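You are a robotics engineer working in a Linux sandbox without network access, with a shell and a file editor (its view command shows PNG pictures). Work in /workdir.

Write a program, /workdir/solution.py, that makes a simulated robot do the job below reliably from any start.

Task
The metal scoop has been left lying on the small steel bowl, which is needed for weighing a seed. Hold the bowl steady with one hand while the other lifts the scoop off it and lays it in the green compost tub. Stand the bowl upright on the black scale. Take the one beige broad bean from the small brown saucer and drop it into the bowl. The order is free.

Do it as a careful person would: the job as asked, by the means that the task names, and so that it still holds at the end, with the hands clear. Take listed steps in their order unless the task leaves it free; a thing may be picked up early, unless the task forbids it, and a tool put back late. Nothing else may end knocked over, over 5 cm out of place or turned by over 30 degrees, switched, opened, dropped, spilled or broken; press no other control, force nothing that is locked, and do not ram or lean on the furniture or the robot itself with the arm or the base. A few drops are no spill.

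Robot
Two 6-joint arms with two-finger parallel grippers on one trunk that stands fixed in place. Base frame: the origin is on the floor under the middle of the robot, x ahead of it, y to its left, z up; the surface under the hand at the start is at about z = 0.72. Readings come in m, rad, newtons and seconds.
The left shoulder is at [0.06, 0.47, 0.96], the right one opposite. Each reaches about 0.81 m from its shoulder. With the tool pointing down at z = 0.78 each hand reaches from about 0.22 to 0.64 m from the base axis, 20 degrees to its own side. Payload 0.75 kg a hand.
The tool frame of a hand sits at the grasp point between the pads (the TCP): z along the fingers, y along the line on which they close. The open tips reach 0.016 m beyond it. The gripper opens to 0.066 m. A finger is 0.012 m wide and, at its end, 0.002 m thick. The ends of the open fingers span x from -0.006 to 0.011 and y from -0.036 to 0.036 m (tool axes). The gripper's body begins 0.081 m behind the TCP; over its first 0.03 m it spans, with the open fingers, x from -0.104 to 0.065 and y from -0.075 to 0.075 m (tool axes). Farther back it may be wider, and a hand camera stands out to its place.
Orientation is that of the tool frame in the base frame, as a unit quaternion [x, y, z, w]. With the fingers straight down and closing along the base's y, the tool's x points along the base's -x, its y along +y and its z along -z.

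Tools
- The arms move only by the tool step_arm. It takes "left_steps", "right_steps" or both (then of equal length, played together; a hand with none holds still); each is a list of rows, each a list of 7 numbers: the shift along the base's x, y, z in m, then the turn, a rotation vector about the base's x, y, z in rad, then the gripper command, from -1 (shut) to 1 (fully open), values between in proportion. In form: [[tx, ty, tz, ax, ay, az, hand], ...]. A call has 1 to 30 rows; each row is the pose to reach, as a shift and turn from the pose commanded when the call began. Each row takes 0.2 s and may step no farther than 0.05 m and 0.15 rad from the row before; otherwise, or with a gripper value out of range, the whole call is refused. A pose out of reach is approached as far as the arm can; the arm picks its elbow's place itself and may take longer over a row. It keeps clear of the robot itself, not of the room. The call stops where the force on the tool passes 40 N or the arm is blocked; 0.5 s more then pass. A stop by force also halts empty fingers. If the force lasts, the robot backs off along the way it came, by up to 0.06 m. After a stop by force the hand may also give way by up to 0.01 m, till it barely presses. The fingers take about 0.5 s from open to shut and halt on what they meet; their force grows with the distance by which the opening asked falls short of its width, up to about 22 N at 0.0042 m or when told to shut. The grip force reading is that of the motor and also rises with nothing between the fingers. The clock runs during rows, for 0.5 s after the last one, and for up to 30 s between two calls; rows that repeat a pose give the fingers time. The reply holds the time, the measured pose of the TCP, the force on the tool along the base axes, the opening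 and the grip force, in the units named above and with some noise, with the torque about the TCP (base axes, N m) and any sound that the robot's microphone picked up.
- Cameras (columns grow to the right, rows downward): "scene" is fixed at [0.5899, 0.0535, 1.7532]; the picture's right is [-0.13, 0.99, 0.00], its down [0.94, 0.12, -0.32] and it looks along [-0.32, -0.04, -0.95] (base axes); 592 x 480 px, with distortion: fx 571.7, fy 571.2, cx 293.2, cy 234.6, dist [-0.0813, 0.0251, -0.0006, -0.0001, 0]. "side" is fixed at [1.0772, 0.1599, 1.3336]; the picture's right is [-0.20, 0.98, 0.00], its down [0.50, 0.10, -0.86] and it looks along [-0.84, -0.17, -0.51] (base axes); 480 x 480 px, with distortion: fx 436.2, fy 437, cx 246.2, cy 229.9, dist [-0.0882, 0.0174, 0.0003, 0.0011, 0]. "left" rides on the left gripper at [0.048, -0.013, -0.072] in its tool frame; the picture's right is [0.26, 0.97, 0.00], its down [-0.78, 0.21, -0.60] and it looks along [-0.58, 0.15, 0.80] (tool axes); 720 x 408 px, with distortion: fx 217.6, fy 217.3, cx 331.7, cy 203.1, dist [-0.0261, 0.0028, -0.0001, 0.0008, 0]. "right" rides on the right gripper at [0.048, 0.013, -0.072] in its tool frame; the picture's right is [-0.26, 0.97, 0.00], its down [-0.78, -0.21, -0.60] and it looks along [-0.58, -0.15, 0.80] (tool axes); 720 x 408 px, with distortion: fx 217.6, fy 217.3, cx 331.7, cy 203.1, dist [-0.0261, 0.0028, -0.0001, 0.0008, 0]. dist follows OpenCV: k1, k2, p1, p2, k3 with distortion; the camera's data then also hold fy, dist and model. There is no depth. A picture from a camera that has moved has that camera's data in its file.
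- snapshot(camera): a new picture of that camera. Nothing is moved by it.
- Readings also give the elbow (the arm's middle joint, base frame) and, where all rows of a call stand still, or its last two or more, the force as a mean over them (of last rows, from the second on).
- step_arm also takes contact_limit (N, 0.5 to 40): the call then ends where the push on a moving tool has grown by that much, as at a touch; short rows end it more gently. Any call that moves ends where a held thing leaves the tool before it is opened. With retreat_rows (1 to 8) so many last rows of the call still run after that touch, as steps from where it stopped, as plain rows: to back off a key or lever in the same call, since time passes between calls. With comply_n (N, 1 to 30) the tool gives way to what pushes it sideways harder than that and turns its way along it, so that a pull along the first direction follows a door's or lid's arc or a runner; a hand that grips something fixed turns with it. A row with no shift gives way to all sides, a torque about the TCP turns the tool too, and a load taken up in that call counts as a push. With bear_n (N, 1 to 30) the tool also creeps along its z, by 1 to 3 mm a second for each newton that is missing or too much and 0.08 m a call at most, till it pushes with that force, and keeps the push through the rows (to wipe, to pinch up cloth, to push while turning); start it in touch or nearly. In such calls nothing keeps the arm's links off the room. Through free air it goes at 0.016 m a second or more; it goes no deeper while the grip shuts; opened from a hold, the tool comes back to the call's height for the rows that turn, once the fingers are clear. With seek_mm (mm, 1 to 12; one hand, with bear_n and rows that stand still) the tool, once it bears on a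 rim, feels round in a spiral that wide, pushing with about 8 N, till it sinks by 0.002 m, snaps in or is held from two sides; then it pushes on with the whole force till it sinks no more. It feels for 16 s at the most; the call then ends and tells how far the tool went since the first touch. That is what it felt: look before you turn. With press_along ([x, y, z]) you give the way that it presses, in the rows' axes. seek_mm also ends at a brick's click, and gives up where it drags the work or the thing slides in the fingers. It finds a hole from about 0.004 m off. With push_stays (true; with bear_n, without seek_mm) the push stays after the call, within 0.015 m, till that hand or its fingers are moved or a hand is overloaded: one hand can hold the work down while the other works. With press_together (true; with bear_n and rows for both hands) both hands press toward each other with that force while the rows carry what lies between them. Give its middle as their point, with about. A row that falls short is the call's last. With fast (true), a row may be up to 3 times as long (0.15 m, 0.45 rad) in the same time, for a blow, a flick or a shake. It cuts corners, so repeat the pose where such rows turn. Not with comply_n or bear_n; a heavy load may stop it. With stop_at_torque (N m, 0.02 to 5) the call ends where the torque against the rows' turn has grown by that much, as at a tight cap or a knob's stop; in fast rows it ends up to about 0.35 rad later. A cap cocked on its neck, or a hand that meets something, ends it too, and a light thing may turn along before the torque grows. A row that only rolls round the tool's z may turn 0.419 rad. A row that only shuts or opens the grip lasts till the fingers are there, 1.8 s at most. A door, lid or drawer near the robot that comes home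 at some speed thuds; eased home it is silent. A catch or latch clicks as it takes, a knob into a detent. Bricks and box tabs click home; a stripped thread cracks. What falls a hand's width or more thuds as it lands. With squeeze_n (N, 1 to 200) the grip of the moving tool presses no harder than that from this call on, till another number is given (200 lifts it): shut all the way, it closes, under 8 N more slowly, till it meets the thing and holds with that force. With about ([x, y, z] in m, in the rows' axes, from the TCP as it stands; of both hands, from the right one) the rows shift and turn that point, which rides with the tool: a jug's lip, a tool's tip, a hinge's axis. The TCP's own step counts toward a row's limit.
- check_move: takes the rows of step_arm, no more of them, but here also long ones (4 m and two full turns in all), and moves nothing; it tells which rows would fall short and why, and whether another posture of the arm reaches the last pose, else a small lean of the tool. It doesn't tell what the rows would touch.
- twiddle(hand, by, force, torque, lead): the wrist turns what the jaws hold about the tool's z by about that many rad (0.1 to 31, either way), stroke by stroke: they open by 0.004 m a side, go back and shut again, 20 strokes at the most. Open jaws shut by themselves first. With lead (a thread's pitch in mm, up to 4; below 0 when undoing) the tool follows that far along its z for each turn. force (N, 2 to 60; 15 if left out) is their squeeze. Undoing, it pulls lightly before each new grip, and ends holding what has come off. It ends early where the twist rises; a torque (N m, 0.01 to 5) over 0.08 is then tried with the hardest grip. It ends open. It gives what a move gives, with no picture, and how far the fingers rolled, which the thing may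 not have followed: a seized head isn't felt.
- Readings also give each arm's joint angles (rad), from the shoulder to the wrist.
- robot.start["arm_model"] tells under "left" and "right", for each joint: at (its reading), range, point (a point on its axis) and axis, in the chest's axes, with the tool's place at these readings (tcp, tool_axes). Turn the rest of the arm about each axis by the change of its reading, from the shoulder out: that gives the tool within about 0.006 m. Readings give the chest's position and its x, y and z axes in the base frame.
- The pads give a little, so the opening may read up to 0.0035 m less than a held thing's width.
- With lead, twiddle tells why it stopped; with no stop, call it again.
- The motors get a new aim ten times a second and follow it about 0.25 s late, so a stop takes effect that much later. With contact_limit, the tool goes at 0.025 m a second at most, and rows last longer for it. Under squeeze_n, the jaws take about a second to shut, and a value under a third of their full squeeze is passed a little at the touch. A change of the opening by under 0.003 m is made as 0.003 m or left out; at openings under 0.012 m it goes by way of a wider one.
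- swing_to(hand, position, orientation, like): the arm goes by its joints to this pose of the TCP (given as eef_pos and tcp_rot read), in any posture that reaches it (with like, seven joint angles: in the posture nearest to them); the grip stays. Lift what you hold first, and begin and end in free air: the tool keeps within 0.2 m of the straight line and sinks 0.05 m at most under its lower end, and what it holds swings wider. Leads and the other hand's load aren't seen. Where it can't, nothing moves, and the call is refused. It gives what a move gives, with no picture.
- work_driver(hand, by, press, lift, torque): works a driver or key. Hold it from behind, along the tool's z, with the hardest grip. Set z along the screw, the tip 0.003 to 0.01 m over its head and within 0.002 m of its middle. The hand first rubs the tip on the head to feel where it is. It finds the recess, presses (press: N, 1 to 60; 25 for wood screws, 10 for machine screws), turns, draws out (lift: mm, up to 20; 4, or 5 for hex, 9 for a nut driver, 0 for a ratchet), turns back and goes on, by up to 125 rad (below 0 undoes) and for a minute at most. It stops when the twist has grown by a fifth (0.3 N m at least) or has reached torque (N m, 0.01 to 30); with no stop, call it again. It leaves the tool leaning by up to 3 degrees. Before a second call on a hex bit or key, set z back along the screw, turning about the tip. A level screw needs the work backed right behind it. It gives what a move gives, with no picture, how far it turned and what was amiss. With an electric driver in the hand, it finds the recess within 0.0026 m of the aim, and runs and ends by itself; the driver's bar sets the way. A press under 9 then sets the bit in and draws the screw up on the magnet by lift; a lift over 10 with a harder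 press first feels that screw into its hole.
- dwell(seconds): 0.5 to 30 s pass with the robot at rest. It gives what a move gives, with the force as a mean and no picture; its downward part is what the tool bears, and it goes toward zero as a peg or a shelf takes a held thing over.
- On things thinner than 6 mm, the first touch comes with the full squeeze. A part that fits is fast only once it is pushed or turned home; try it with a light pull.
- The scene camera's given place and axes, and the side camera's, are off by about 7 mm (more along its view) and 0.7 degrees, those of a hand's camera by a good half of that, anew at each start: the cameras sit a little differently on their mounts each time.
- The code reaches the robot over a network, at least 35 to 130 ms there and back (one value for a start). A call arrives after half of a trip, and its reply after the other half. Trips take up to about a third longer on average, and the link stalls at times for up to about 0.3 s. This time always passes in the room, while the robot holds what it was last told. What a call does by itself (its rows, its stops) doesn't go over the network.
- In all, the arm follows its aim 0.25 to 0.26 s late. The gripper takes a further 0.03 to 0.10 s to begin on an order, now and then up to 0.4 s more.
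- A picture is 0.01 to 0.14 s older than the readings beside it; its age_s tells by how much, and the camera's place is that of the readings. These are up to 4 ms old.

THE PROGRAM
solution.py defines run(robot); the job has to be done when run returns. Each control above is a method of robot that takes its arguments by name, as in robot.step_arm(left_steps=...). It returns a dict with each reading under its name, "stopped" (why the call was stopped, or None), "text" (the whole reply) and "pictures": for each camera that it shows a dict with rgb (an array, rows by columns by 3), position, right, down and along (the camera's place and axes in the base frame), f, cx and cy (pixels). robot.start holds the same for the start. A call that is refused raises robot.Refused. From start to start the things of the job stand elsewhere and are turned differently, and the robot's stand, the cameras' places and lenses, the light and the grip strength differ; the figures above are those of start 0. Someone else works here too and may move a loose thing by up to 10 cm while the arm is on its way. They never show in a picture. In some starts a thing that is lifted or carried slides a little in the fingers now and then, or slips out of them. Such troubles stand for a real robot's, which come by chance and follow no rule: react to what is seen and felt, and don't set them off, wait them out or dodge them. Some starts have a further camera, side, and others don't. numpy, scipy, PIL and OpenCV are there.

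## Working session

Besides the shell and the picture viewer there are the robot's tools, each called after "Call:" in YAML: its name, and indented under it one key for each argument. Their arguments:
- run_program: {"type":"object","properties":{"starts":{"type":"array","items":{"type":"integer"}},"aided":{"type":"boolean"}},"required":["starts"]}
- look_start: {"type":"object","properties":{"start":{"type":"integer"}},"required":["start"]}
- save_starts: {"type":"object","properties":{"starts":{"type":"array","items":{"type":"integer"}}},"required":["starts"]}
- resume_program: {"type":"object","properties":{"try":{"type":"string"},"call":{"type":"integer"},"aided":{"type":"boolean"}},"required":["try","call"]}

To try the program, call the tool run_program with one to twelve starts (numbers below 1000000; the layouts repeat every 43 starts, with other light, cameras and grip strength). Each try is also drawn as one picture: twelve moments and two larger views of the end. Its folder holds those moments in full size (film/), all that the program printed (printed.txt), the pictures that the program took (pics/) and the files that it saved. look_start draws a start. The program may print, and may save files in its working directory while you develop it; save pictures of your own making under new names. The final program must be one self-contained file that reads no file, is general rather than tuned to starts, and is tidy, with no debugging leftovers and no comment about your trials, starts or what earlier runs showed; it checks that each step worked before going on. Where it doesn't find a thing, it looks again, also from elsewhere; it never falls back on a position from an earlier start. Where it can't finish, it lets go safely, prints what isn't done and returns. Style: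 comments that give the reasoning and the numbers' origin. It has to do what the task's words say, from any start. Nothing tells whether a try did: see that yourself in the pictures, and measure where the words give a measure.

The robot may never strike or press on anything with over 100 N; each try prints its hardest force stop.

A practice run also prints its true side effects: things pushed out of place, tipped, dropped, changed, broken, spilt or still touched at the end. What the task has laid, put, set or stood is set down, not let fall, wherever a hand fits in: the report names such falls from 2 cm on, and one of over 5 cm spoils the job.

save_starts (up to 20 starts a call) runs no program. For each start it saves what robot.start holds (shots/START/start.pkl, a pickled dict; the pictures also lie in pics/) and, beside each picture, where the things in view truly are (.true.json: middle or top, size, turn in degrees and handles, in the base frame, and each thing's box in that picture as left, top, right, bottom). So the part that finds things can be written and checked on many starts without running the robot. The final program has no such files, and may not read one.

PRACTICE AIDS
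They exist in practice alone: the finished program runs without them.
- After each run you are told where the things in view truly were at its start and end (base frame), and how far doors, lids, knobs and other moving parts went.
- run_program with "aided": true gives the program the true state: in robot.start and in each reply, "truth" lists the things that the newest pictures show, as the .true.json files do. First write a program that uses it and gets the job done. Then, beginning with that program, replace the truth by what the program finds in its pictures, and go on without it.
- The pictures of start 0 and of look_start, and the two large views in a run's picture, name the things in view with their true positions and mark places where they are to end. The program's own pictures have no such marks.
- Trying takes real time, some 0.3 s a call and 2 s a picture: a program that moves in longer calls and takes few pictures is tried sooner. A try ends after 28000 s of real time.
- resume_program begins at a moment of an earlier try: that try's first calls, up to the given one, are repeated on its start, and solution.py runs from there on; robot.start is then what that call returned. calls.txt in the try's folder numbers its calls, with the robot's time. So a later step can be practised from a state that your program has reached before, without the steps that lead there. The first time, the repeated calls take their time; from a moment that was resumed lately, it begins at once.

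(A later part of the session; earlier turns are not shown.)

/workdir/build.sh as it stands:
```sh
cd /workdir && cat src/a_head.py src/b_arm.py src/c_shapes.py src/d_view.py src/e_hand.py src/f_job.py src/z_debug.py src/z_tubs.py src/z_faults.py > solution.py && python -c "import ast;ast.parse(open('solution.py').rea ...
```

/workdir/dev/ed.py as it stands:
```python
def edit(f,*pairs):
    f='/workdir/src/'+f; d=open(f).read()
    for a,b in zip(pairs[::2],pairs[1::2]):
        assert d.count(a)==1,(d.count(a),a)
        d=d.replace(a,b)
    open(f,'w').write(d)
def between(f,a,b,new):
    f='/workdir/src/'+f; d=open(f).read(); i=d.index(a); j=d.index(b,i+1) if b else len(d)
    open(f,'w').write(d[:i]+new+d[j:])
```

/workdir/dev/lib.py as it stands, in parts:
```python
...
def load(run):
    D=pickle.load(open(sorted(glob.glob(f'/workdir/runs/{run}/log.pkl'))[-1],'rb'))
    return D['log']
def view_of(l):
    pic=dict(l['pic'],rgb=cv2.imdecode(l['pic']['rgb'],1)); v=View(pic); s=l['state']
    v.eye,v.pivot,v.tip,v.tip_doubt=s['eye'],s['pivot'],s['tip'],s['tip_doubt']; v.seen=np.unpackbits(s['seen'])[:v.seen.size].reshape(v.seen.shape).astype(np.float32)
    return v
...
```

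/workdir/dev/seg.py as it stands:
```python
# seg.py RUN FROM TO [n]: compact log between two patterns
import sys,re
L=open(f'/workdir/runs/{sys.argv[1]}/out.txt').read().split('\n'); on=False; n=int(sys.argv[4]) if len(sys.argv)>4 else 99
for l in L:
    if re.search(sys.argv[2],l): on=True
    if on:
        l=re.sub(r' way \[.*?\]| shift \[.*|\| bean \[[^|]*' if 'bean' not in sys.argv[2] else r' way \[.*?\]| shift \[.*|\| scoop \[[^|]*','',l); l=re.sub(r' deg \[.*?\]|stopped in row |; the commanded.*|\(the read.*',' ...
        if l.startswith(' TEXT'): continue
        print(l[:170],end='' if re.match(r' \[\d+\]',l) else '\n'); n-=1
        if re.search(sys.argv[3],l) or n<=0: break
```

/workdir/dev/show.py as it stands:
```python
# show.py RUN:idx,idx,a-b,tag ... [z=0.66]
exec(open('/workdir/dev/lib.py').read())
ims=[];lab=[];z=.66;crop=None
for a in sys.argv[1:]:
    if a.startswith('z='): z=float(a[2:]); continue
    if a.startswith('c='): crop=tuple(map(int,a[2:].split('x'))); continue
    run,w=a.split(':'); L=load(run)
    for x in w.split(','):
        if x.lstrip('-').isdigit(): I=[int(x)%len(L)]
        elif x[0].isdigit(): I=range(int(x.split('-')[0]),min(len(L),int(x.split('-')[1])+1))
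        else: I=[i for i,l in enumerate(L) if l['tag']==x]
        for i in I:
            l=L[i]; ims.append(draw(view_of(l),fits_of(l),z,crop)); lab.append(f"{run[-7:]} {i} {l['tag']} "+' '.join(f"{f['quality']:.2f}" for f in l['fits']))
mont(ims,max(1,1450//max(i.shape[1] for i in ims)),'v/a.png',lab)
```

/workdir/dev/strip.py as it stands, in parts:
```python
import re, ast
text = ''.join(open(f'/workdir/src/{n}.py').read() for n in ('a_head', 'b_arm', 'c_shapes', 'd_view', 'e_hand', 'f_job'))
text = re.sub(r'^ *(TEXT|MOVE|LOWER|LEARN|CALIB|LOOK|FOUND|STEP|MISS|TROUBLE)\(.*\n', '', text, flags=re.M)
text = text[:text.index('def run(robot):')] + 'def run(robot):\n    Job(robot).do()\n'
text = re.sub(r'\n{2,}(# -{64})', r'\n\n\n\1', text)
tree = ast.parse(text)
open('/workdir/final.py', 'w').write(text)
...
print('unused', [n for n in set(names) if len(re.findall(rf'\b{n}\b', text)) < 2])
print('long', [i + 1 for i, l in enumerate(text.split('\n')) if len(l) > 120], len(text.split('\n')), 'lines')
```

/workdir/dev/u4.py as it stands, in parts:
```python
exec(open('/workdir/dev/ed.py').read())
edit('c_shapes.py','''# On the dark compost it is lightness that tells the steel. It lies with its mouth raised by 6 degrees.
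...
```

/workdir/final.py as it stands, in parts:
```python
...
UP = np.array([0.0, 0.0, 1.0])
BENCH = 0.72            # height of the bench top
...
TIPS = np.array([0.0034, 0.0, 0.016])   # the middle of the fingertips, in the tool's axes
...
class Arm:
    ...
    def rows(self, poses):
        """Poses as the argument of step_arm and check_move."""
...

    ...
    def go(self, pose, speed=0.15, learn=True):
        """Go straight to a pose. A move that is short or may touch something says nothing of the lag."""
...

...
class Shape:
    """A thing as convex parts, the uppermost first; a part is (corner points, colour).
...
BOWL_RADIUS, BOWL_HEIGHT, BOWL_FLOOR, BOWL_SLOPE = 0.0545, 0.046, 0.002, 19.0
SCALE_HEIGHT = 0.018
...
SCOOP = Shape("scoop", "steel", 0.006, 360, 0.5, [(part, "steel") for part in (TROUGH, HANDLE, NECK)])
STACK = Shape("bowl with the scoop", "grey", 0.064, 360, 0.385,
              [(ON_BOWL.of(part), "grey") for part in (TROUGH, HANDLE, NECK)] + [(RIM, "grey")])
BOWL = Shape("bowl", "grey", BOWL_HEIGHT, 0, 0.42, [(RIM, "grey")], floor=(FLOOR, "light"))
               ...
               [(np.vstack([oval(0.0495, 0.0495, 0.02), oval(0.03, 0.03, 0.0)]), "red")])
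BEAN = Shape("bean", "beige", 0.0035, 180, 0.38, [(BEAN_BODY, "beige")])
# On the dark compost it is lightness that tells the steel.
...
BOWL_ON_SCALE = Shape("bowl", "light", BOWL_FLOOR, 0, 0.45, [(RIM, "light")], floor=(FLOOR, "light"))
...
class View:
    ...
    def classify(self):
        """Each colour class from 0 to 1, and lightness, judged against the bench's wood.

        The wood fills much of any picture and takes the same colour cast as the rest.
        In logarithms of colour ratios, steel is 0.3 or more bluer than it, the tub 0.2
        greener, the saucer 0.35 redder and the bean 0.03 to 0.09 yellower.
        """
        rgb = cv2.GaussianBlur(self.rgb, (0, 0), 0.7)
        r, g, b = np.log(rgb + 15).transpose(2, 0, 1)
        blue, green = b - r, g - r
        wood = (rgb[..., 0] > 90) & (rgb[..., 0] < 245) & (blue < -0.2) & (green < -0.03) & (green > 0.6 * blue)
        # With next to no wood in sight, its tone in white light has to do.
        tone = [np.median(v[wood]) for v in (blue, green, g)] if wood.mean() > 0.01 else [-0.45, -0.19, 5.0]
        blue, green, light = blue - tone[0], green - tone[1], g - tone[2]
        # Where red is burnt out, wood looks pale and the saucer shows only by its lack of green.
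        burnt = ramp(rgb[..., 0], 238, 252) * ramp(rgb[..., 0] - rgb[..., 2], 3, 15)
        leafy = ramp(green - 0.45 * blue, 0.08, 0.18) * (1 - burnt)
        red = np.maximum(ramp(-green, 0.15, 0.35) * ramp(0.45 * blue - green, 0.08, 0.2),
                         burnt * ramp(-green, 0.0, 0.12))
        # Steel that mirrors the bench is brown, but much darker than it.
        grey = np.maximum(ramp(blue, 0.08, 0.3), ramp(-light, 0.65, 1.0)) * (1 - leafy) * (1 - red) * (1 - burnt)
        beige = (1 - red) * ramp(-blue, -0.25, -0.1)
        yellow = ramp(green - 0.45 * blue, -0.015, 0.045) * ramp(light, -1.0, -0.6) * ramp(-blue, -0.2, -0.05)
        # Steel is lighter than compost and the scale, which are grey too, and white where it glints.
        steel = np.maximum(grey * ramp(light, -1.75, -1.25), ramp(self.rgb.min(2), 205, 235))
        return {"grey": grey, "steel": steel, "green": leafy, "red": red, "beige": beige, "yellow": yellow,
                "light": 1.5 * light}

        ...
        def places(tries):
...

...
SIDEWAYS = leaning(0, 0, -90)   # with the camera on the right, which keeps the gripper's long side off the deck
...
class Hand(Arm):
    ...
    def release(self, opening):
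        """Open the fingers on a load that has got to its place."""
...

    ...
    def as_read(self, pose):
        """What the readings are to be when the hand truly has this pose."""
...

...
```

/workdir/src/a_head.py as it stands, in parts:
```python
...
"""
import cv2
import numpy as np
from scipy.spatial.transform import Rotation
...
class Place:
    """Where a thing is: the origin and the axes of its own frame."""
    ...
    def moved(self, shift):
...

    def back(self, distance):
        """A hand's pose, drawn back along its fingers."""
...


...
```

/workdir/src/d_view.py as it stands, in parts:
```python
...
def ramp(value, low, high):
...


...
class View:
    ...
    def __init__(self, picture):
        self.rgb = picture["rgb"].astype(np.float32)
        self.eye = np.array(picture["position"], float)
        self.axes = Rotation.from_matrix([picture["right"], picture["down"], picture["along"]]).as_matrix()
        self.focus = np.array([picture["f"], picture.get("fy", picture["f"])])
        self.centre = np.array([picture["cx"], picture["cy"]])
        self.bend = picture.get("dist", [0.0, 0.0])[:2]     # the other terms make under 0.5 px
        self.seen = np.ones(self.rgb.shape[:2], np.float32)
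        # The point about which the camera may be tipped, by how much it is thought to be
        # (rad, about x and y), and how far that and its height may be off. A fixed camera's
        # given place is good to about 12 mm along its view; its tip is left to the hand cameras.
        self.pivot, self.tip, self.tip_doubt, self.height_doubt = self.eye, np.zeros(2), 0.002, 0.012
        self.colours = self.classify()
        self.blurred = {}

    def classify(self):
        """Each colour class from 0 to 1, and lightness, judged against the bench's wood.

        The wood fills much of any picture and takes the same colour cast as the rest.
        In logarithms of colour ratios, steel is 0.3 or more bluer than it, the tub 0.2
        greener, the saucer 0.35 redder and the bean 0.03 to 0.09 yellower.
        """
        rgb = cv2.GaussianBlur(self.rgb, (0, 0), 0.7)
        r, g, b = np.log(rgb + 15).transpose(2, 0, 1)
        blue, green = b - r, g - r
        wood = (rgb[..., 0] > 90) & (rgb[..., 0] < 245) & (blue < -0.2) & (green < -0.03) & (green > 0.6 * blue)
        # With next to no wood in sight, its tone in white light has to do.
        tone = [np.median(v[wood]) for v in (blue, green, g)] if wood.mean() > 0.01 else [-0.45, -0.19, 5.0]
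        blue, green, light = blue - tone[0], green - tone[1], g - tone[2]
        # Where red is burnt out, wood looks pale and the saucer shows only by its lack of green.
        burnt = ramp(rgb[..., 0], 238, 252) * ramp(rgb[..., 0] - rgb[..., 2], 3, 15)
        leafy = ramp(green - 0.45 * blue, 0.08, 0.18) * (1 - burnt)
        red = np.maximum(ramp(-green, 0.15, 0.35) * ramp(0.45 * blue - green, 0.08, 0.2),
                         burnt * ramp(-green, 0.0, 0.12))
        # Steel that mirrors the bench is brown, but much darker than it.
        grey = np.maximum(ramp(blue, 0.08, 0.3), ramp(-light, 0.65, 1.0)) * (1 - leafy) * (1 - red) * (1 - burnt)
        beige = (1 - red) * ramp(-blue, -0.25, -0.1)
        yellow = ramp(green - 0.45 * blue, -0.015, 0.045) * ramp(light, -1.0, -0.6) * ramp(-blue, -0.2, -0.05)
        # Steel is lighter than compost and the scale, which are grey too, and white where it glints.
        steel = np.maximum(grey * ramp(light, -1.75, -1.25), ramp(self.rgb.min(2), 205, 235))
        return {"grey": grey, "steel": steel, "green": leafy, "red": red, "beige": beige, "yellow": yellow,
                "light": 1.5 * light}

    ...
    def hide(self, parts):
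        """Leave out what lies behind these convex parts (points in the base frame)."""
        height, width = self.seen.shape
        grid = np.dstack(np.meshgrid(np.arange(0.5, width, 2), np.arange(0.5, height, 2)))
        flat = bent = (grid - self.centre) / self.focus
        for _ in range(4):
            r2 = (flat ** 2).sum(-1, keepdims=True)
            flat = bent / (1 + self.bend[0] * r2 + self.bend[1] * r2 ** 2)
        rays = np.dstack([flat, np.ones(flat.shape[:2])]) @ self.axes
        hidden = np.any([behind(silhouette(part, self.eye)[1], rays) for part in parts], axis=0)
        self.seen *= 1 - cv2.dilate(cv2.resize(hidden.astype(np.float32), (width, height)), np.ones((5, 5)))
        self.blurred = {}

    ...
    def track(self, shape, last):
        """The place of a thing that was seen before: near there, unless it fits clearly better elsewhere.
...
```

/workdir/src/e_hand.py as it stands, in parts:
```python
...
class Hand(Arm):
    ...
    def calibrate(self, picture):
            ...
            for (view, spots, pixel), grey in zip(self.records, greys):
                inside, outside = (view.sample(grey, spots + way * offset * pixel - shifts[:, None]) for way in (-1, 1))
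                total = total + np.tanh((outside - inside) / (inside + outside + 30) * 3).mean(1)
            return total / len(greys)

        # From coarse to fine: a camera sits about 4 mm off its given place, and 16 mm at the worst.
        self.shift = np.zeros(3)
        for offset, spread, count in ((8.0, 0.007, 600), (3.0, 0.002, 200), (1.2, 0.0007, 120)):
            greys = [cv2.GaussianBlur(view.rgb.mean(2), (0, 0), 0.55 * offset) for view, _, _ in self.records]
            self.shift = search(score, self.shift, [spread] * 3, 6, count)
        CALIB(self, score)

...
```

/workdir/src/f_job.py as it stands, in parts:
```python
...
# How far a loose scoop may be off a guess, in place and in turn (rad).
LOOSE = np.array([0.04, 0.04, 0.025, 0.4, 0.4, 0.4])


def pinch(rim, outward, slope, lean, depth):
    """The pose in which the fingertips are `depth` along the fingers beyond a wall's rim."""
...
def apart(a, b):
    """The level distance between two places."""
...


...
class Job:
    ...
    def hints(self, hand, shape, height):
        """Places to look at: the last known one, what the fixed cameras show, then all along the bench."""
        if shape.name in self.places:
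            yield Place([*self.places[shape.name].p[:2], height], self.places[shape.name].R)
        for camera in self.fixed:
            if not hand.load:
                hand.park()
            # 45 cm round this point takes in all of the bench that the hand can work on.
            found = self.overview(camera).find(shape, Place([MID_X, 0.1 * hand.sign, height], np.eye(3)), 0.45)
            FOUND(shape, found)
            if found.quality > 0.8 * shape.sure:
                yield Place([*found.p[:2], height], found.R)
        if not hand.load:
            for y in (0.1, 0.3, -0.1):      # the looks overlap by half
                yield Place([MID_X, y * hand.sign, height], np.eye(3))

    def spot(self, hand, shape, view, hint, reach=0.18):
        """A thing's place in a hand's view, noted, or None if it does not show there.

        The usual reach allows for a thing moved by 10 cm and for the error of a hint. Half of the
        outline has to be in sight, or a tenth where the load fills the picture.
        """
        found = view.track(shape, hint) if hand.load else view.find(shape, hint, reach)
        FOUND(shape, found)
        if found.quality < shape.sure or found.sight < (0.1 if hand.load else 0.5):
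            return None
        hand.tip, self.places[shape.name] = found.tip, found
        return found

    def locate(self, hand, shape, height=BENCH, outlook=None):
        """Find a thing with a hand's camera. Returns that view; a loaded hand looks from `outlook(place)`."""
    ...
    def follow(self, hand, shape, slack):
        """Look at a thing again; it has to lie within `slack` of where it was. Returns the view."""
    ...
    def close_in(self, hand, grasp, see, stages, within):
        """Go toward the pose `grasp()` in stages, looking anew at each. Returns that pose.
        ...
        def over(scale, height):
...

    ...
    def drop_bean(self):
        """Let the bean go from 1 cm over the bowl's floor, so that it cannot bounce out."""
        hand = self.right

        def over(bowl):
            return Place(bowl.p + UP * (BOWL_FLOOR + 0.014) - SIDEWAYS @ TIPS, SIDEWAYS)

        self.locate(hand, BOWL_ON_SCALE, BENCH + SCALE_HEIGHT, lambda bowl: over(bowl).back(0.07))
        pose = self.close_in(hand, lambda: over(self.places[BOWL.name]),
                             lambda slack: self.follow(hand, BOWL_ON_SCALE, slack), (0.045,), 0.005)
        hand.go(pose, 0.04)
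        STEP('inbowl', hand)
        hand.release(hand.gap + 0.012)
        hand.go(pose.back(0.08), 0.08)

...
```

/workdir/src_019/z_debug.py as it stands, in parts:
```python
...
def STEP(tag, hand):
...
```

```bash
cd /workdir; grep -n "to bean" runs/022_start98/out.txt; awk '/STEP to bean/{f=1} f' runs/022_start98/out.txt | sed -e 's/ way \[[^]]*\]//' -e 's/ shift \[.*//' -e 's/  */ /g' | cut -c1-170 | head -42
```

```text
136: STEP to bean gap 0.0657
 STEP to bean gap 0.0657
 r t=204 to [266.1 -93.3 856.1] err [ 0.9 1. -1. ] deg [0.1 0.1 0.2] q [1.03, 0.41, 1.71, 0.1, 1.03, -0.57] Fz -0.7 gap 27.7
 [29] look right
 SAUCER [254.9 -94.1 715.7] yaw 0 tip [ 1.7 -2.2] q 0.78 s 0.95 
 BEAN [256.6 -94.1 719.8] yaw 81 tip [ 1.7 -2.2] q 0.56 s 1.00 
 r t=207 to [262.1 -93.4 785.6] err [-1.7 -3.1 -1.2] deg [-0.1 0.1 -0.3] q [1.04, 0.53, 1.79, 0.11, 0.82, -0.45] Fz 4.3 gap 27.7
 [30] look right
 SAUCER [254.8 -93.4 715.2] yaw 0 tip [ 2.2 -2. ] q 0.75 s 0.75 
 BEAN [256.6 -93.2 719.4] yaw 80 tip [ 2.2 -2. ] q 0.56 s 1.00 
 r t=211 to [260.1 -91.3 755.2] err [0.6 1.3 1.7] deg [ 0.1 -0.2 0.6] q [1.05, 0.6, 1.78, 0.12, 0.75, -0.46] Fz 5.5 gap 27.7
 [31] look right
 SAUCER [255.3 -93.1 715.5] yaw 0 tip [ 2.2 -2. ] q 0.76 s 0.73 
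 BEAN [257. -92.2 719.8] yaw 86 tip [ 2.2 -2. ] q 0.51 s 1.00 
 miss [ 0.1 0.4 21.3]
 r t=215 to [258.9 -88.9 741.7] err [1.3 0.3 0.4] deg [ 0.3 -0.2 0. ] q [1.05, 0.64, 1.77, 0.12, 0.73, -0.54] Fz 5.6 gap 27.7
 feel 2:0.2/8N 4:2.0/10N 6:3.9/13N
 STEP bean0 gap 0.0275
 STEP at bean gap 0.0275
 STEP held bean gap 0.0143
 r t=225 to [261.2 -88. 769.7] err [-0.7 -0.9 -0.9] deg [-0.2 0.2 0. ] q [1.05, 0.58, 1.77, 0.12, 0.79, -0.54] Fz -9.5 gap 14.3
 STEP beanlift gap 0.0143
 r t=228 to [260.5 -88.9 840. ] err [1.4 0.9 1.1] deg [ 0.2 -0.4 -0.3] q [1.05, 0.43, 1.73, 0.09, 0.96, -0.51] Fz -9.4 gap 14.3
 r t=230 to [ 305.9 -164.7 841.1] err [0.3 0.8 0. ] deg [-0.1 0.5 0.3] q [0.85, 0.34, 1.89, 0.11, 0.92, -0.72] Fz -5.9 gap 14.3
 STEP midway bean gap 0.0143
 r t=233 to [ 346.7 -242.2 840. ] err [0. 0.5 2.3] deg [-0.1 0.1 0.6] q [0.67, 0.24, 2.04, 0.01, 0.81, -0.92] Fz -4.0 gap 14.3
 [32] look right
 BOWL_ON_SCALE [ 344.3 -244.9 738.8] yaw 0 tip [ 1. -2.] q 0.63 s 0.77 
 TEXT stopped in row 6 (right hand): the held thing left the tool; the commanded pose is now the measured one ['stopped in row 6 (right hand): the held thing left the too
TROUBLE the right arm was stopped: stopped in row 6 (right hand): the held thing left the tool; the commanded pose is now the measured one
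 [33] look scene
 r t=248 to [ 342.1 -243.1 855.4] err [ 2.8 3.4 -3.1] deg [ 0.4 -1.7 -0.1] q [0.69, 0.21, 2.05, -0.03, 0.82, -0.85] Fz -10.3 gap 18.9
 r t=249 to [ 344.9 -239.7 890. ] err [ 1.1 0. -0.5] deg [ 0.1 -0.1 0. ] q [0.69, 0.14, 2.0, -0.03, 0.94, -0.85] Fz -9.7 gap 18.9
 r t=255 to [ 278.3 -247.2 1020. ] err [3.7 0.2 3.7] deg [-1.9 -0.2 -0.8] q [0.8, -0.12, 1.83, -0.03, 1.45, 0.82] Fz -1.5 gap 65.5
 [34] look right
 SCALE [ 325. -247.5 716.1] yaw 2 tip [ 1.5 -2. ] q 0.74 s 0.94 
 BOWL_ON_SCALE [ 344.5 -246.2 736.7] yaw -0 tip [ 1.5 -2. ] q 0.57 s 1.00 
 r t=264 to [ 344.5 -246.2 856.7] err [-2.5 -2.1 -0.6] deg [ 1.5 -0.2 -0.5] q [0.66, 0.18, 2.07, 0.02, 0.83, -0.92] Fz 5.5 gap 65.5
 [35] look right
 BOWL_ON_SCALE [ 344.2 -245. 738.7] yaw -0 tip [ 0.9 -2.1] q 0.59 s 0.97 
 BEAN [ 358.7 -223.1 740.6] yaw -53 tip [ 0.9 -2.1] q 0.76 s 1.00 
 r t=267 to [ 340.5 -250.4 896. ] err [0.8 0.7 0.4] deg [ 0.1 -0.2 0.1] q [0.66, 0.1, 2.02, 0.02, 0.95, -0.92] Fz -10.0 gap 65.5
 r t=268 to [ 341.3 -249.7 896.4] err [ 0.1 -0.2 1. ] deg [0. 0. 0.] q [0.65, 0.1, 2.02, 0.02, 0.96, -0.92] Fz -9.4 gap 65.5
```

View /workdir/v/a.png

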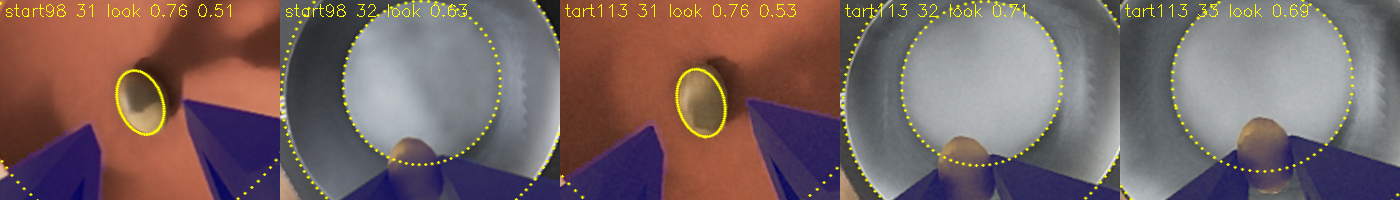

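```bash
cd /workdir; python - <<'E'
exec(open('dev/ed.py').read())
edit('a_head.py','import cv2\n','from functools import cached_property\n\nimport cv2\n')
edit('d_view.py','''        self.colours = self.classify()
''','','''    def classify(self):
''','''    @cached_property
    def colours(self):
''','''        self.rgb = picture["rgb"].astype(np.float32)
''','''        self.rgb = picture["rgb"]
''','''        rgb = cv2.GaussianBlur(self.rgb, (0, 0), 0.7)
''','''        rgb = cv2.GaussianBlur(self.rgb.astype(np.float32), (0, 0), 0.7)
''','''ramp(self.rgb.min(2), 205, 235))''','''ramp(np.float32(self.rgb.min(2)), 205, 235))''',
'''        rays = np.dstack([flat, np.ones(flat.shape[:2])]) @ self.axes
''','''        rays = np.dstack([flat, np.ones(flat.shape[:2])]) @ self.axes
''')
edit('e_hand.py','''view.rgb.mean(2), (0, 0)''','''view.rgb.mean(2, np.float32), (0, 0)''')
edit('f_job.py','''        """Let the bean go from 1 cm over the bowl's floor, so that it cannot bounce out."""
''','''        """Let the bean go from 1 cm over the bowl's floor, so that it cannot bounce out.

        It is carried in 25 mm over the rim, and the last look is taken from inside the bowl.
        """
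''','over(bowl).back(0.07))','over(bowl).back(0.055))','BOWL_ON_SCALE, slack), (0.045,), 0.005)','BOWL_ON_SCALE, slack), (0.018,), 0.005)')
E
sh build.sh; cat dev/lib.py | head -40
cat > dev/mem.py <<'E'
import resource,glob,sys
exec(open('/workdir/dev/lib.py').read())
rss=lambda: resource.getrusage(resource.RUSAGE_SELF).ru_maxrss//1024
print('start',rss())
for run in ['021_start46','021_start57','021_start53','019_start12','019_start5','019_start10','020_start9']:
    for l in load(run):
        if l['tag']=='inbowl':
            v=view_of(l); t=l['truth']['weighing dish']; P=Place([*t['centre'][:2],.738],np.eye(3)).moved([.006,-.005,0])
            f=v.track(BOWL_ON_SCALE,P); print(run,(f.p-[*t['centre'][:2],.738])*1000,round(f.quality,2),round(f.sight,2),rss())
E
python dev/mem.py
```

```text
 1675 10643 85874 solution.py
import pickle,sys,cv2,numpy as np,glob,time,types,os
sys.path.insert(0,'/workdir')
from mont import mont
for f in ('a_head','b_arm','c_shapes','d_view','e_hand','f_job'): exec(compile(open(f'/workdir/src/{f}.py').read(),f,'exec'))
np.set_printoptions(precision=1,suppress=True,linewidth=200)
def load(run):
    D=pickle.load(open(sorted(glob.glob(f'/workdir/runs/{run}/log.pkl'))[-1],'rb'))
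    return D['log']
def view_of(l):
    pic=dict(l['pic'],rgb=cv2.imdecode(l['pic']['rgb'],1)); v=View(pic); s=l['state']
    v.eye,v.pivot,v.tip,v.tip_doubt=s['eye'],s['pivot'],s['tip'],s['tip_doubt']; v.seen=np.unpackbits(s['seen'])[:v.seen.size].reshape(v.seen.shape).astype(np.float32)
    return v
def fits_of(l):
    R=[]
    for f in l['fits']:
        s=Sighting(f['p'],f['R'],f['tip'],0,np.zeros(1),np.zeros(1)); s.quality,s.sight=f['quality'],f['sight']; R.append((globals().get(f['shape'],SCOOP),s))
    return R
def draw(v,fits,zoom=1,crop=None):
    im=v.rgb[...,::-1].copy(); im=255*(im/255)**.8; im[...,0]=np.maximum(im[...,0],(1-v.seen)*90)
    im=cv2.resize(im.astype(np.uint8),None,fx=zoom,fy=zoom,interpolation=cv2.INTER_AREA if zoom<1 else cv2.INTER_CUBIC); allp=[]
    for sh,pl in fits:
        tip=getattr(pl,'tip',np.zeros(2)); P=Place(v.as_seen(pl.p,tip),turn([*tip,0])@pl.R)
        pts,sg=v.probes(sh,P,0.0); uv=(v.pixels(P.of(pts[:len(sg)]))+.5)*zoom-.5; allp.append(uv)
        for q in uv:
            if abs(q).max()<5000: cv2.circle(im,tuple(np.round(q*8).astype(int)),7,(0,255,255),-1,cv2.LINE_AA,3)
    if crop:
        c=np.median(np.vstack(allp),0) if allp else np.array(im.shape[1::-1])/2; x0=int(np.clip(c[0]-crop[0]/2,0,max(0,im.shape[1]-crop[0]))); y0=int(np.clip(c[1]-crop[1]/2,0,max(0,im.shape[0]-crop[1])))
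        im=im[y0:y0+crop[1],x0:x0+crop[0]]
    return im
start 80
021_start46 [-1.9  6.3  0.8] 0.53 0.56 174
021_start57 [-1.  -1.4  1.9] 0.65 0.7 182
021_start53 [ 0.7 -1.2 -0.6] 0.6 0.67 182
019_start12 [-1.8  6.7 -1.2] 0.56 0.54 182
019_start5 [-0.2  2.3 -0. ] 0.59 0.7 182
019_start10 [ 0.  -0.8 -0. ] 0.61 0.69 195
020_start9 [-0.6 -3.   1.7] 0.67 0.71 195
```

```bash
cd /workdir; python - <<'E'
exec(open('dev/ed.py').read())
between('f_job.py','    def drop_bean(self):','    def bean_in_bowl','''    def drop_bean(self):
        """Carry the bean in 25 mm over the rim and let it go 1 cm over the floor, so that it cannot bounce out."""
        hand = self.right

        def over(bowl):
            return Place(bowl.p + UP * (BOWL_FLOOR + 0.014) - SIDEWAYS @ TIPS, SIDEWAYS)

        self.locate(hand, BOWL_ON_SCALE, BENCH + SCALE_HEIGHT, lambda bowl: over(bowl).back(0.055))
        pose = hand.as_read(over(self.places[BOWL.name]))
        # The fingers have 27 mm of room at the rim, so from within 2 cm they can go straight in.
        if apart(pose, hand.pose) > 0.02:
            pose = self.close_in(hand, lambda: over(self.places[BOWL.name]),
                                 lambda slack: self.follow(hand, BOWL_ON_SCALE, slack), (0.055,), 0.005)
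        hand.go(pose, 0.05)
        STEP('inbowl', hand)
        hand.release(hand.gap + 0.012)
        hand.go(pose.back(0.08), 0.08)

''')
E
sh build.sh; python dev/strip.py
for d in runs/022_*; do [ -f $d/out.txt ] && echo $d $(grep -o "^     [A-Z_]* .* q [0-9.]* s [0-9.]*" $d/out.txt | awk '{k=$1; q=$(NF-2); if(!(k in m)||q<m[k])m[k]=q} END{for(k in m)printf "%s=%s ",k,m[k]}'); done; cat runs/022_start88/calls.txt | sed -n 30,75p | tr '\n' ';'
```

```text
 1675 10659 85999 solution.py
unused ['__matmul__']
long [776] 1555 lines
runs/022_start100 SAUCER=0.72 BOWL_ON_SCALE=0.60 SCALE=0.71 LIGHT_SCOOP=0.77 BEAN=0.50 STACK=0.49 BOWL=0.64 TUB=0.59
runs/022_start106 SAUCER=0.64 BOWL_ON_SCALE=0.64 SCALE=0.72 LIGHT_SCOOP=0.81 BEAN=0.50 STACK=0.49 BOWL=0.64 TUB=0.00
runs/022_start109 SAUCER=0.68 BOWL_ON_SCALE=0.58 SCALE=0.76 LIGHT_SCOOP=0.78 BEAN=0.53 STACK=0.49 BOWL=0.59 TUB=0.53
runs/022_start110 SAUCER=0.65 BOWL_ON_SCALE=0.68 SCALE=0.61 LIGHT_SCOOP=0.79 BEAN=0.51 STACK=0.47 BOWL=0.62 TUB=0.40
runs/022_start113 SAUCER=0.74 BOWL_ON_SCALE=0.69 SCALE=0.73 LIGHT_SCOOP=0.79 BEAN=0.53 STACK=0.42 BOWL=0.56 TUB=0.41
runs/022_start86 SAUCER=0.70 BOWL_ON_SCALE=0.65 SCALE=0.81 LIGHT_SCOOP=0.79 BEAN=0.49 STACK=0.40 BOWL=0.57 TUB=0.46
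runs/022_start87 SAUCER=0.67 BOWL_ON_SCALE=0.67 SCALE=0.73 LIGHT_SCOOP=0.75 BEAN=0.53 STACK=0.47 BOWL=0.54 TUB=0.41
runs/022_start92 SAUCER=0.70 BOWL_ON_SCALE=0.60 SCALE=0.77 LIGHT_SCOOP=0.78 BEAN=0.45 STACK=0.51 BOWL=0.62 TUB=0.53
runs/022_start97 SAUCER=0.69 BOWL_ON_SCALE=0.68 SCALE=0.78 LIGHT_SCOOP=0.84 BEAN=0.50 STACK=0.44 BOWL=0.57 TUB=0.54
runs/022_start98 SAUCER=0.69 BOWL_ON_SCALE=0.56 SCALE=0.73 LIGHT_SCOOP=0.75 BEAN=0.51 STACK=0.49 BOWL=0.60 TUB=0.56
runs/022_start99 SAUCER=0.61 BOWL_ON_SCALE=0.63 SCALE=0.69 LIGHT_SCOOP=0.73 BEAN=0.41 STACK=0.45 BOWL=0.53 TUB=0.67
30 47.9 s snapshot;31 51.1 s step_arm;32 51.2 s snapshot;33 54.1 s step_arm;34 54.1 s snapshot;35 56.4 s step_arm;36 57.9 s step_arm;37 58.0 s snapshot;38 59.8 s step_arm;39 60.8 s step_arm;40 60.8 s snapshot;41 61.6 s step_arm;42 63.5 s step_arm;43 65.4 s step_arm;44 66.6 s step_arm;45 67.3 s step_arm;46 68.9 s step_arm;47 68.9 s snapshot;48 71.8 s step_arm;49 71.9 s snapshot;50 74.9 s step_arm;51 75.0 s snapshot;52 76.9 s step_arm;53 77.8 s step_arm;54 78.8 s step_arm;55 79.7 s step_arm;56 80.7 s step_arm;57 81.7 s step_arm;58 82.6 s step_arm;59 83.5 s step_arm;60 84.3 s step_arm;61 86.3 s step_arm;62 88.6 s step_arm;63 90.6 s step_arm;64 92.7 s step_arm;65 92.8 s snapshot;66 93.1 s check_move;67 94.5 s step_arm;68 96.7 s step_arm;69 99.6 s step_arm;70 99.7 s snapshot;71 101.9 s step_arm;72 104.7 s step_arm;73 105.6 s step_arm;74 106.6 s step_arm;75 107.5 s step_arm;
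```

```bash
cd /workdir; cat > dev/q.py <<'E'
import re,glob,sys,numpy as np,collections
name=sys.argv[1]; rows=[]
for d in sorted(glob.glob('/workdir/runs/0[12][0-9]_*/out.txt')):
    run=d.split('/')[-2]
    if int(run[:3])<int(sys.argv[2]): continue
    idx=None;seq=[]
    for l in open(d):
        m=re.match(r' \[(\d+)\] (.*) (left|right|scene|side)',l)
        if m: idx=(int(m[1]),m[3])
        m=re.match(rf'     {name} .* q ([-\d.]+) s ([\d.]+)',l)
        if m: seq.append((float(m[1]),float(m[2]),idx))
    rows.append((run,seq))
cut=float(sys.argv[3]); allq=[q for _,s in rows for q,_,i in s if i[1] in('left','right')]
print(len(rows),'runs',np.percentile(allq,[1,5,25,50,75]))
for run,seq in rows:
    low=[f'{i[0]}{i[1][0]}:{q}/{s}' for q,s,i in seq if q<cut and i[1] in('left','right')]
    if low: print(run,' '.join(low))
E
python dev/q.py STACK 15 0.45; python dev/q.py BEAN 15 0.46
```

```text
44 runs [0.4037 0.45   0.49   0.51   0.53  ]
015_start17 15l:0.44/0.63
016_start19 16l:0.44/0.62 17l:0.43/0.52
016_start20 43r:0.34/0.91
016_start28 7r:0.38/0.75 16l:0.41/0.71
017_start4 28r:0.43/0.8
017_start7 28r:0.36/0.92
022_start113 12l:0.42/0.59
022_start86 12l:0.43/0.54 13l:0.4/0.47
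022_start97 12l:0.44/0.62
44 runs [0.     0.1365 0.5    0.57   0.65  ]
016_start18 45r:0.43/1.0 46r:0.43/1.0 47r:0.42/1.0
017_start10 66r:0.0/0.0 68r:0.14/1.0 74r:0.21/1.0 76r:0.14/1.0 82r:0.22/1.0 84r:0.13/1.0
017_start12 48r:0.0/0.0 61r:0.27/0.06 63r:0.16/1.0 71r:0.19/1.0 73r:0.15/1.0
017_start8 70r:0.0/0.0
017_start9 55r:0.19/1.0 57r:0.1/1.0 65r:0.19/1.0 67r:0.09/1.0 72r:0.19/1.0 74r:0.04/1.0
019_start10 72r:0.22/1.0 74r:0.14/1.0 81r:0.22/1.0 83r:0.14/1.0
019_start9 55r:0.18/1.0 57r:0.1/1.0 64r:0.0/0.0 66r:0.11/1.0 77r:0.19/1.0 79r:0.09/1.0
020_start9 55r:0.19/1.0 57r:0.13/1.0
022_start92 29r:0.45/1.0
022_start99 27r:0.45/1.0 28r:0.43/1.0 29r:0.44/1.0 30r:0.41/1.0
```

```bash
cd /workdir; python dev/show.py z=0.66 016_start28:7,16 022_start86:12,13 022_start113:12 022_start99:30; python dev/seg.py 016_start28 "^ \[6\]" "\[11\]" | cut -c1-150
```

```text
 [6] look scene STACK [364.9 298 717.8] yaw -93 tip [-0 0] q 0.38 s 1.00 off [-40.1 348 -2.2] trueyaw -90.0
 r t=22 to [220.3 13.2 1020 ] err [2.2 1.9 -5.6] q [1.25, 0.58, 0.86, 0.0, 1.7, 1.24] Fz -8.0 gap 65.9
 [7] look right STACK [313.2 325.3 720.9] yaw -57 tip [2.5 1 ] q 0.38 s 0.75 off [-91.8 375.3 0.9] trueyaw -90.0
 r t=26 to [290 -350 1050] err [-3.5 -1.9 1.4] q [0.47, -0.35, 1.95, 0.01, 1.53, 0.47] Fz 3.0 gap 65.9
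 [8] look side STACK [402.7 -46.6 716 ] yaw 88 tip [0 -0] q 0.52 s 1.00 off [-2.3 3.4 -4 ] trueyaw -90.0
 r t=30 to [352.7 -46.6 1020 ] err [0.1 3 -6.6] q [0.97, 0.61, 0.82, -0.01, 1.71, 0.97] Fz -8.9 gap 65.9
 [9] look right STACK [397.7 -46.4 717.3] yaw 92 tip [3.1 2.5] q 0.57 s 0.98 off [-7.3 3.6 -2.7] trueyaw -90.0
 [10] to bowl right gap 65.9 | dish [405 -50 743] y-90 t0 | scoop [405 -59 778] y-89 t9 
 r t=38 to [311 -84.7 872.8] err [-1.4 -7.3 -1.2] q [1.0, 0.26, 1.96, -0.04, 0.51, -0.59] Fz -3.5 gap 18.6
 [11] look right
```

View /workdir/v/a.png

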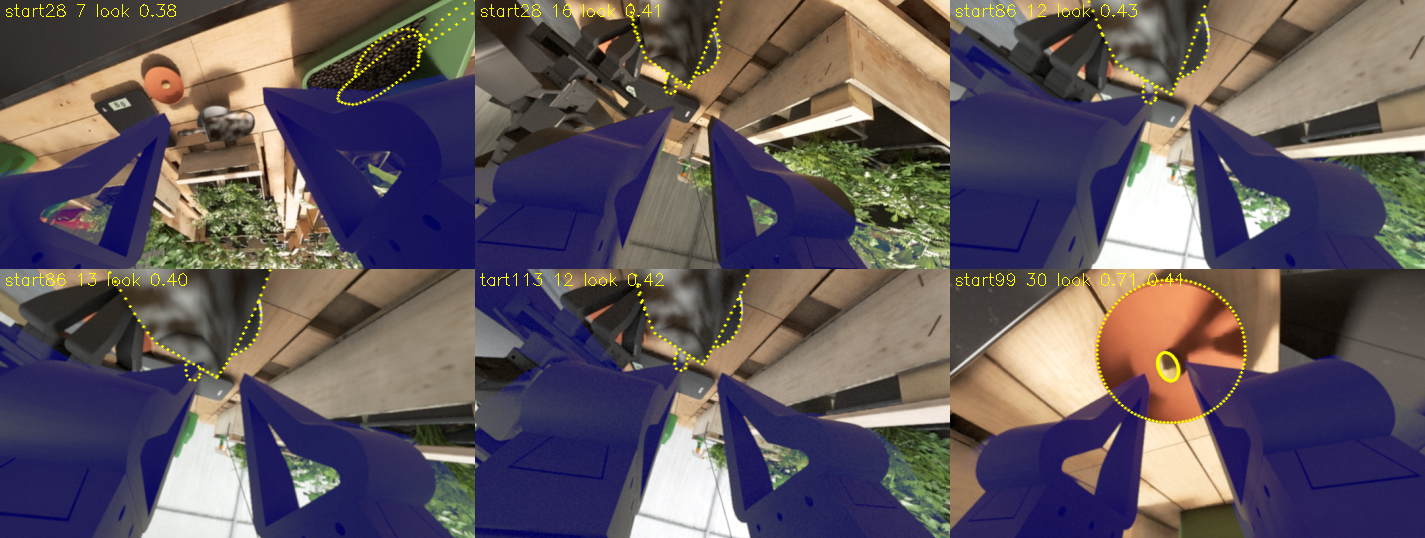

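```bash
cd /workdir; cat > dev/q2.py <<'E'
import re,glob,numpy as np,collections
Q=collections.defaultdict(list)
for d in sorted(glob.glob('/workdir/runs/0[12][0-9]_*/out.txt')):
    run=d.split('/')[-2]
    if int(run[:3])<15: continue
    high={}
    for l in open(d):
        m=re.match(r'  ([lr]) t=\d+ to \[\s*(\S+)\s+(\S+)\s+([\d.]+)',l)
        if m: high[m[1]]=float(m[4])>1000
        m=re.match(r' \[(\d+)\] (.*) (left|right|scene|side)',l)
        if m: idx,cam=int(m[1]),m[3]
        m=re.match(r'     ([A-Z_]+) .* q ([-\d.]+) s ([\d.]+)',l)
        if m and m[1] in('STACK','SCALE','TUB','SAUCER','BOWL','BOWL_ON_SCALE'):
            Q[m[1],cam if cam in('scene','side') else 'over' if high.get(cam[0]) else 'near'].append((float(m[2]),f'{run[:3]}/{run[9:]}:{idx}'))
for k in sorted(Q):
    v=sorted(Q[k]); print(k,len(v),'med',v[len(v)//2][0],'low',' '.join(f'{q}@{w}' for q,w in v[:7]))
E
python dev/q2.py
```

```text
('BOWL', 'near') 112 med 0.64 low 0.52@021/57:67 0.53@022/99:22 0.54@016/23:38 0.54@017/4:58 0.54@022/87:25 0.55@019/5:38 0.55@021/46:65
('BOWL', 'over') 6 med 0.72 low 0.68@017/10:38 0.71@019/10:44 0.72@017/8:42 0.72@019/10:38 0.73@017/8:35 0.77@017/7:46
('BOWL_ON_SCALE', 'near') 142 med 0.69 low 0.58@021/46:61 0.59@016/24:54 0.59@022/98:35 0.6@022/109:33 0.61@017/8:83 0.61@022/100:31 0.61@022/92:31
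('BOWL_ON_SCALE', 'over') 68 med 0.65 low 0.11@017/10:37 0.15@017/7:45 0.16@019/10:37 0.17@019/10:43 0.18@017/8:34 0.18@017/8:41 0.54@017/12:41
('SAUCER', 'near') 184 med 0.76 low 0.62@016/24:45 0.63@022/99:27 0.64@016/18:45 0.66@016/28:51 0.67@016/18:46 0.68@016/24:46 0.68@017/4:66
('SAUCER', 'over') 59 med 0.76 low 0.6@016/27:43 0.64@016/18:43 0.64@016/24:43 0.67@021/53:45 0.69@017/4:65 0.69@022/99:26 0.7@015/16:44
('SAUCER', 'scene') 43 med 0.68 low 0.45@016/27:42 0.45@016/28:48 0.56@021/53:44 0.58@016/24:42 0.59@016/18:42 0.6@015/15:42 0.61@015/16:43
('SCALE', 'near') 92 med 0.81 low 0.7@021/53:37 0.72@016/28:41 0.72@017/12:37 0.72@021/57:37 0.73@016/18:37 0.73@021/57:69 0.73@022/99:23
('SCALE', 'over') 112 med 0.79 low 0.71@022/99:5 0.72@017/8:41 0.72@017/8:5 0.73@015/8:41 0.73@015/8:5 0.73@017/8:58 0.73@022/98:23
('SCALE', 'scene') 44 med 0.77 low 0.45@016/28:4 0.61@022/110:5 0.62@016/27:4 0.68@015/13:4 0.68@015/8:4 0.68@017/8:4 0.69@016/18:4
('STACK', 'near') 290 med 0.51 low 0.4@022/86:13 0.41@016/28:16 0.42@022/113:12 0.43@016/19:17 0.43@017/4:28 0.43@022/86:12 0.44@015/17:15
('STACK', 'over') 48 med 0.57 low 0.34@016/20:43 0.36@017/7:28 0.38@016/28:7 0.51@016/24:7 0.51@017/4:26 0.53@015/16:7 0.54@015/11:7
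('STACK', 'scene') 44 med 0.56 low 0.38@016/28:6 0.49@022/106:8 0.51@017/12:6 0.51@019/12:6 0.52@015/8:6 0.52@016/18:6 0.52@017/8:6
('STACK', 'side') 1 med 0.52 low 0.52@016/28:8
('TUB', 'over') 94 med 0.76 low 0.36@022/106:1 0.48@016/20:38 0.51@016/20:36 0.56@016/20:32 0.69@022/98:1 0.71@016/20:2 0.71@017/20:1
('TUB', 'scene') 229 med 0.64 low 0.0@022/106:4 0.37@016/20:27 0.38@016/20:53 0.38@016/20:56 0.4@016/20:23 0.4@022/110:15 0.4@022/110:17
('TUB', 'side') 112 med 0.57 low 0.4@016/20:51 0.41@022/113:3 0.43@022/113:18 0.44@016/20:54 0.46@016/20:57 0.49@016/28:28 0.49@022/87:19
```

```bash
cd /workdir; python - <<'E'
exec(open('dev/ed.py').read())
edit('c_shapes.py','"grey", 0.064, 360, 0.385,','"grey", 0.064, 360, 0.33,','BEAN = Shape("bean", "beige", 0.0035, 180, 0.38,','BEAN = Shape("bean", "beige", 0.0035, 180, 0.32,')
edit('f_job.py','''LOOSE = np.array([0.04, 0.04, 0.025, 0.4, 0.4, 0.4])
''','''LOOSE = np.array([0.04, 0.04, 0.025, 0.4, 0.4, 0.4])
# Compost and shadows fit a grey outline with a quality of up to 0.4, so a thing found anew has to do better.
CLUTTER = 0.44
''','if found.quality > 0.8 * shape.sure:\n                yield','if found.quality > 0.8 * max(shape.sure, CLUTTER):\n                yield',
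'if found.quality < shape.sure or found.sight <','if found.quality < max(shape.sure, CLUTTER) or found.sight <')
edit('d_view.py','''        return {"grey": grey, "steel": steel,''','''        return {"grey": grey, "steel": steel,''')
E
sh build.sh; python dev/strip.py; sed -n '776p' final.py; awk 'length>120' final.py; python dev/seg.py 022_start106 "^ \[0\]" "\[9\]" | cut -c1-130
```

```text
 1677 10688 86151 solution.py
unused ['__matmul__']
long [776] 1557 lines
            greys = [cv2.GaussianBlur(view.rgb.mean(2, np.float32), (0, 0), 0.55 * offset) for view, _, _ in self.records]
            greys = [cv2.GaussianBlur(view.rgb.mean(2, np.float32), (0, 0), 0.55 * offset) for view, _, _ in self.records]
 [0] look scene TUB [563.4 574.1 723.1] yaw -22 tip [0 0] q 0.44 s 0.74 
 l t=9 to [513.4 574.1 1020 ] err [1 -0.3 -5.5] q [-0.23, 0.39, 1.19, 0.0, 1.58, -0.23] Fz -7.4 gap 66.1
 [1] look left TUB [742.1 535.6 723.4] yaw 12 tip [0.9 -2.1] q 0.36 s 0.74 
 l t=13 to [290 350 1050] err [-1.9 2 -0.5] q [0.48, -0.34, 1.95, -0.0, 1.53, 0.48] Fz 2.7 gap 66.1
 [2] look side TUB [264.1 305.7 720.3] yaw 174 tip [0 -0] q 0.55 s 0.66 
 l t=15 to [214.1 305.7 1020 ] err [-0.6 0.8 0.5] q [0.82, -0.44, 2.13, -0.0, 1.45, 0.82] Fz 4.7 gap 66.1
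 [3] look left TUB [261.8 319.5 724.4] yaw 173 tip [-0 -0.1] q 0.75 s 0.56 
 l t=18 to [290 350 1050] err [1.4 -2 3.4] q [0.48, -0.33, 1.93, 0.0, 1.53, 0.49] Fz -7.2 gap 66.1
 [4] look scene TUB [261.6 319.4 724.4] yaw 173 tip [-0 -0] q 0.00 s 0.00 
 [5] look side TUB [265.6 303 724.3] yaw 173 tip [-0 -0] q 0.54 s 0.66 
 [6] look scene SCALE [326.1 -253.3 722.2] yaw -0 tip [0 0] q 0.72 s 1.00 
 r t=22 to [276.1 -253.3 1020 ] err [0.4 -1.7 -1.3] q [0.78, -0.16, 1.89, 0.0, 1.42, 0.78] Fz -5.2 gap 66.1
 [7] look right SCALE [333.7 -247.4 715.4] yaw 1 tip [-0.2 -0.8] q 0.76 s 0.92 
 r t=25 to [290 -350 1050] err [-2.4 0.1 2 ] q [0.49, -0.33, 1.94, -0.0, 1.54, 0.48] Fz 4.3 gap 66.1
 [8] look scene STACK [355.2 2.9 720 ] yaw 89 tip [0 -0] q 0.49 s 0.71 
 r t=29 to [296 -14.9 1020 ] err [-0.7 1.8 -4.5] q [1.1, 0.59, 0.85, -0.0, 1.7, 1.09] Fz -10.3 gap 66.1
 [9] look right
```

```bash
cd /workdir; python - <<'E'
exec(open('dev/ed.py').read())
edit('e_hand.py','''            greys = [cv2.GaussianBlur(view.rgb.mean(2, np.float32), (0, 0), 0.55 * offset) for view, _, _ in self.records]
''','''            greys = [cv2.GaussianBlur(view.rgb.mean(2, np.float32), (0, 0), 0.55 * offset)
                     for view, _, _ in self.records]
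''')
E
sh build.sh; python dev/strip.py
```

```text
 1678 10688 86172 solution.py
unused ['__matmul__']
long [] 1558 lines
```

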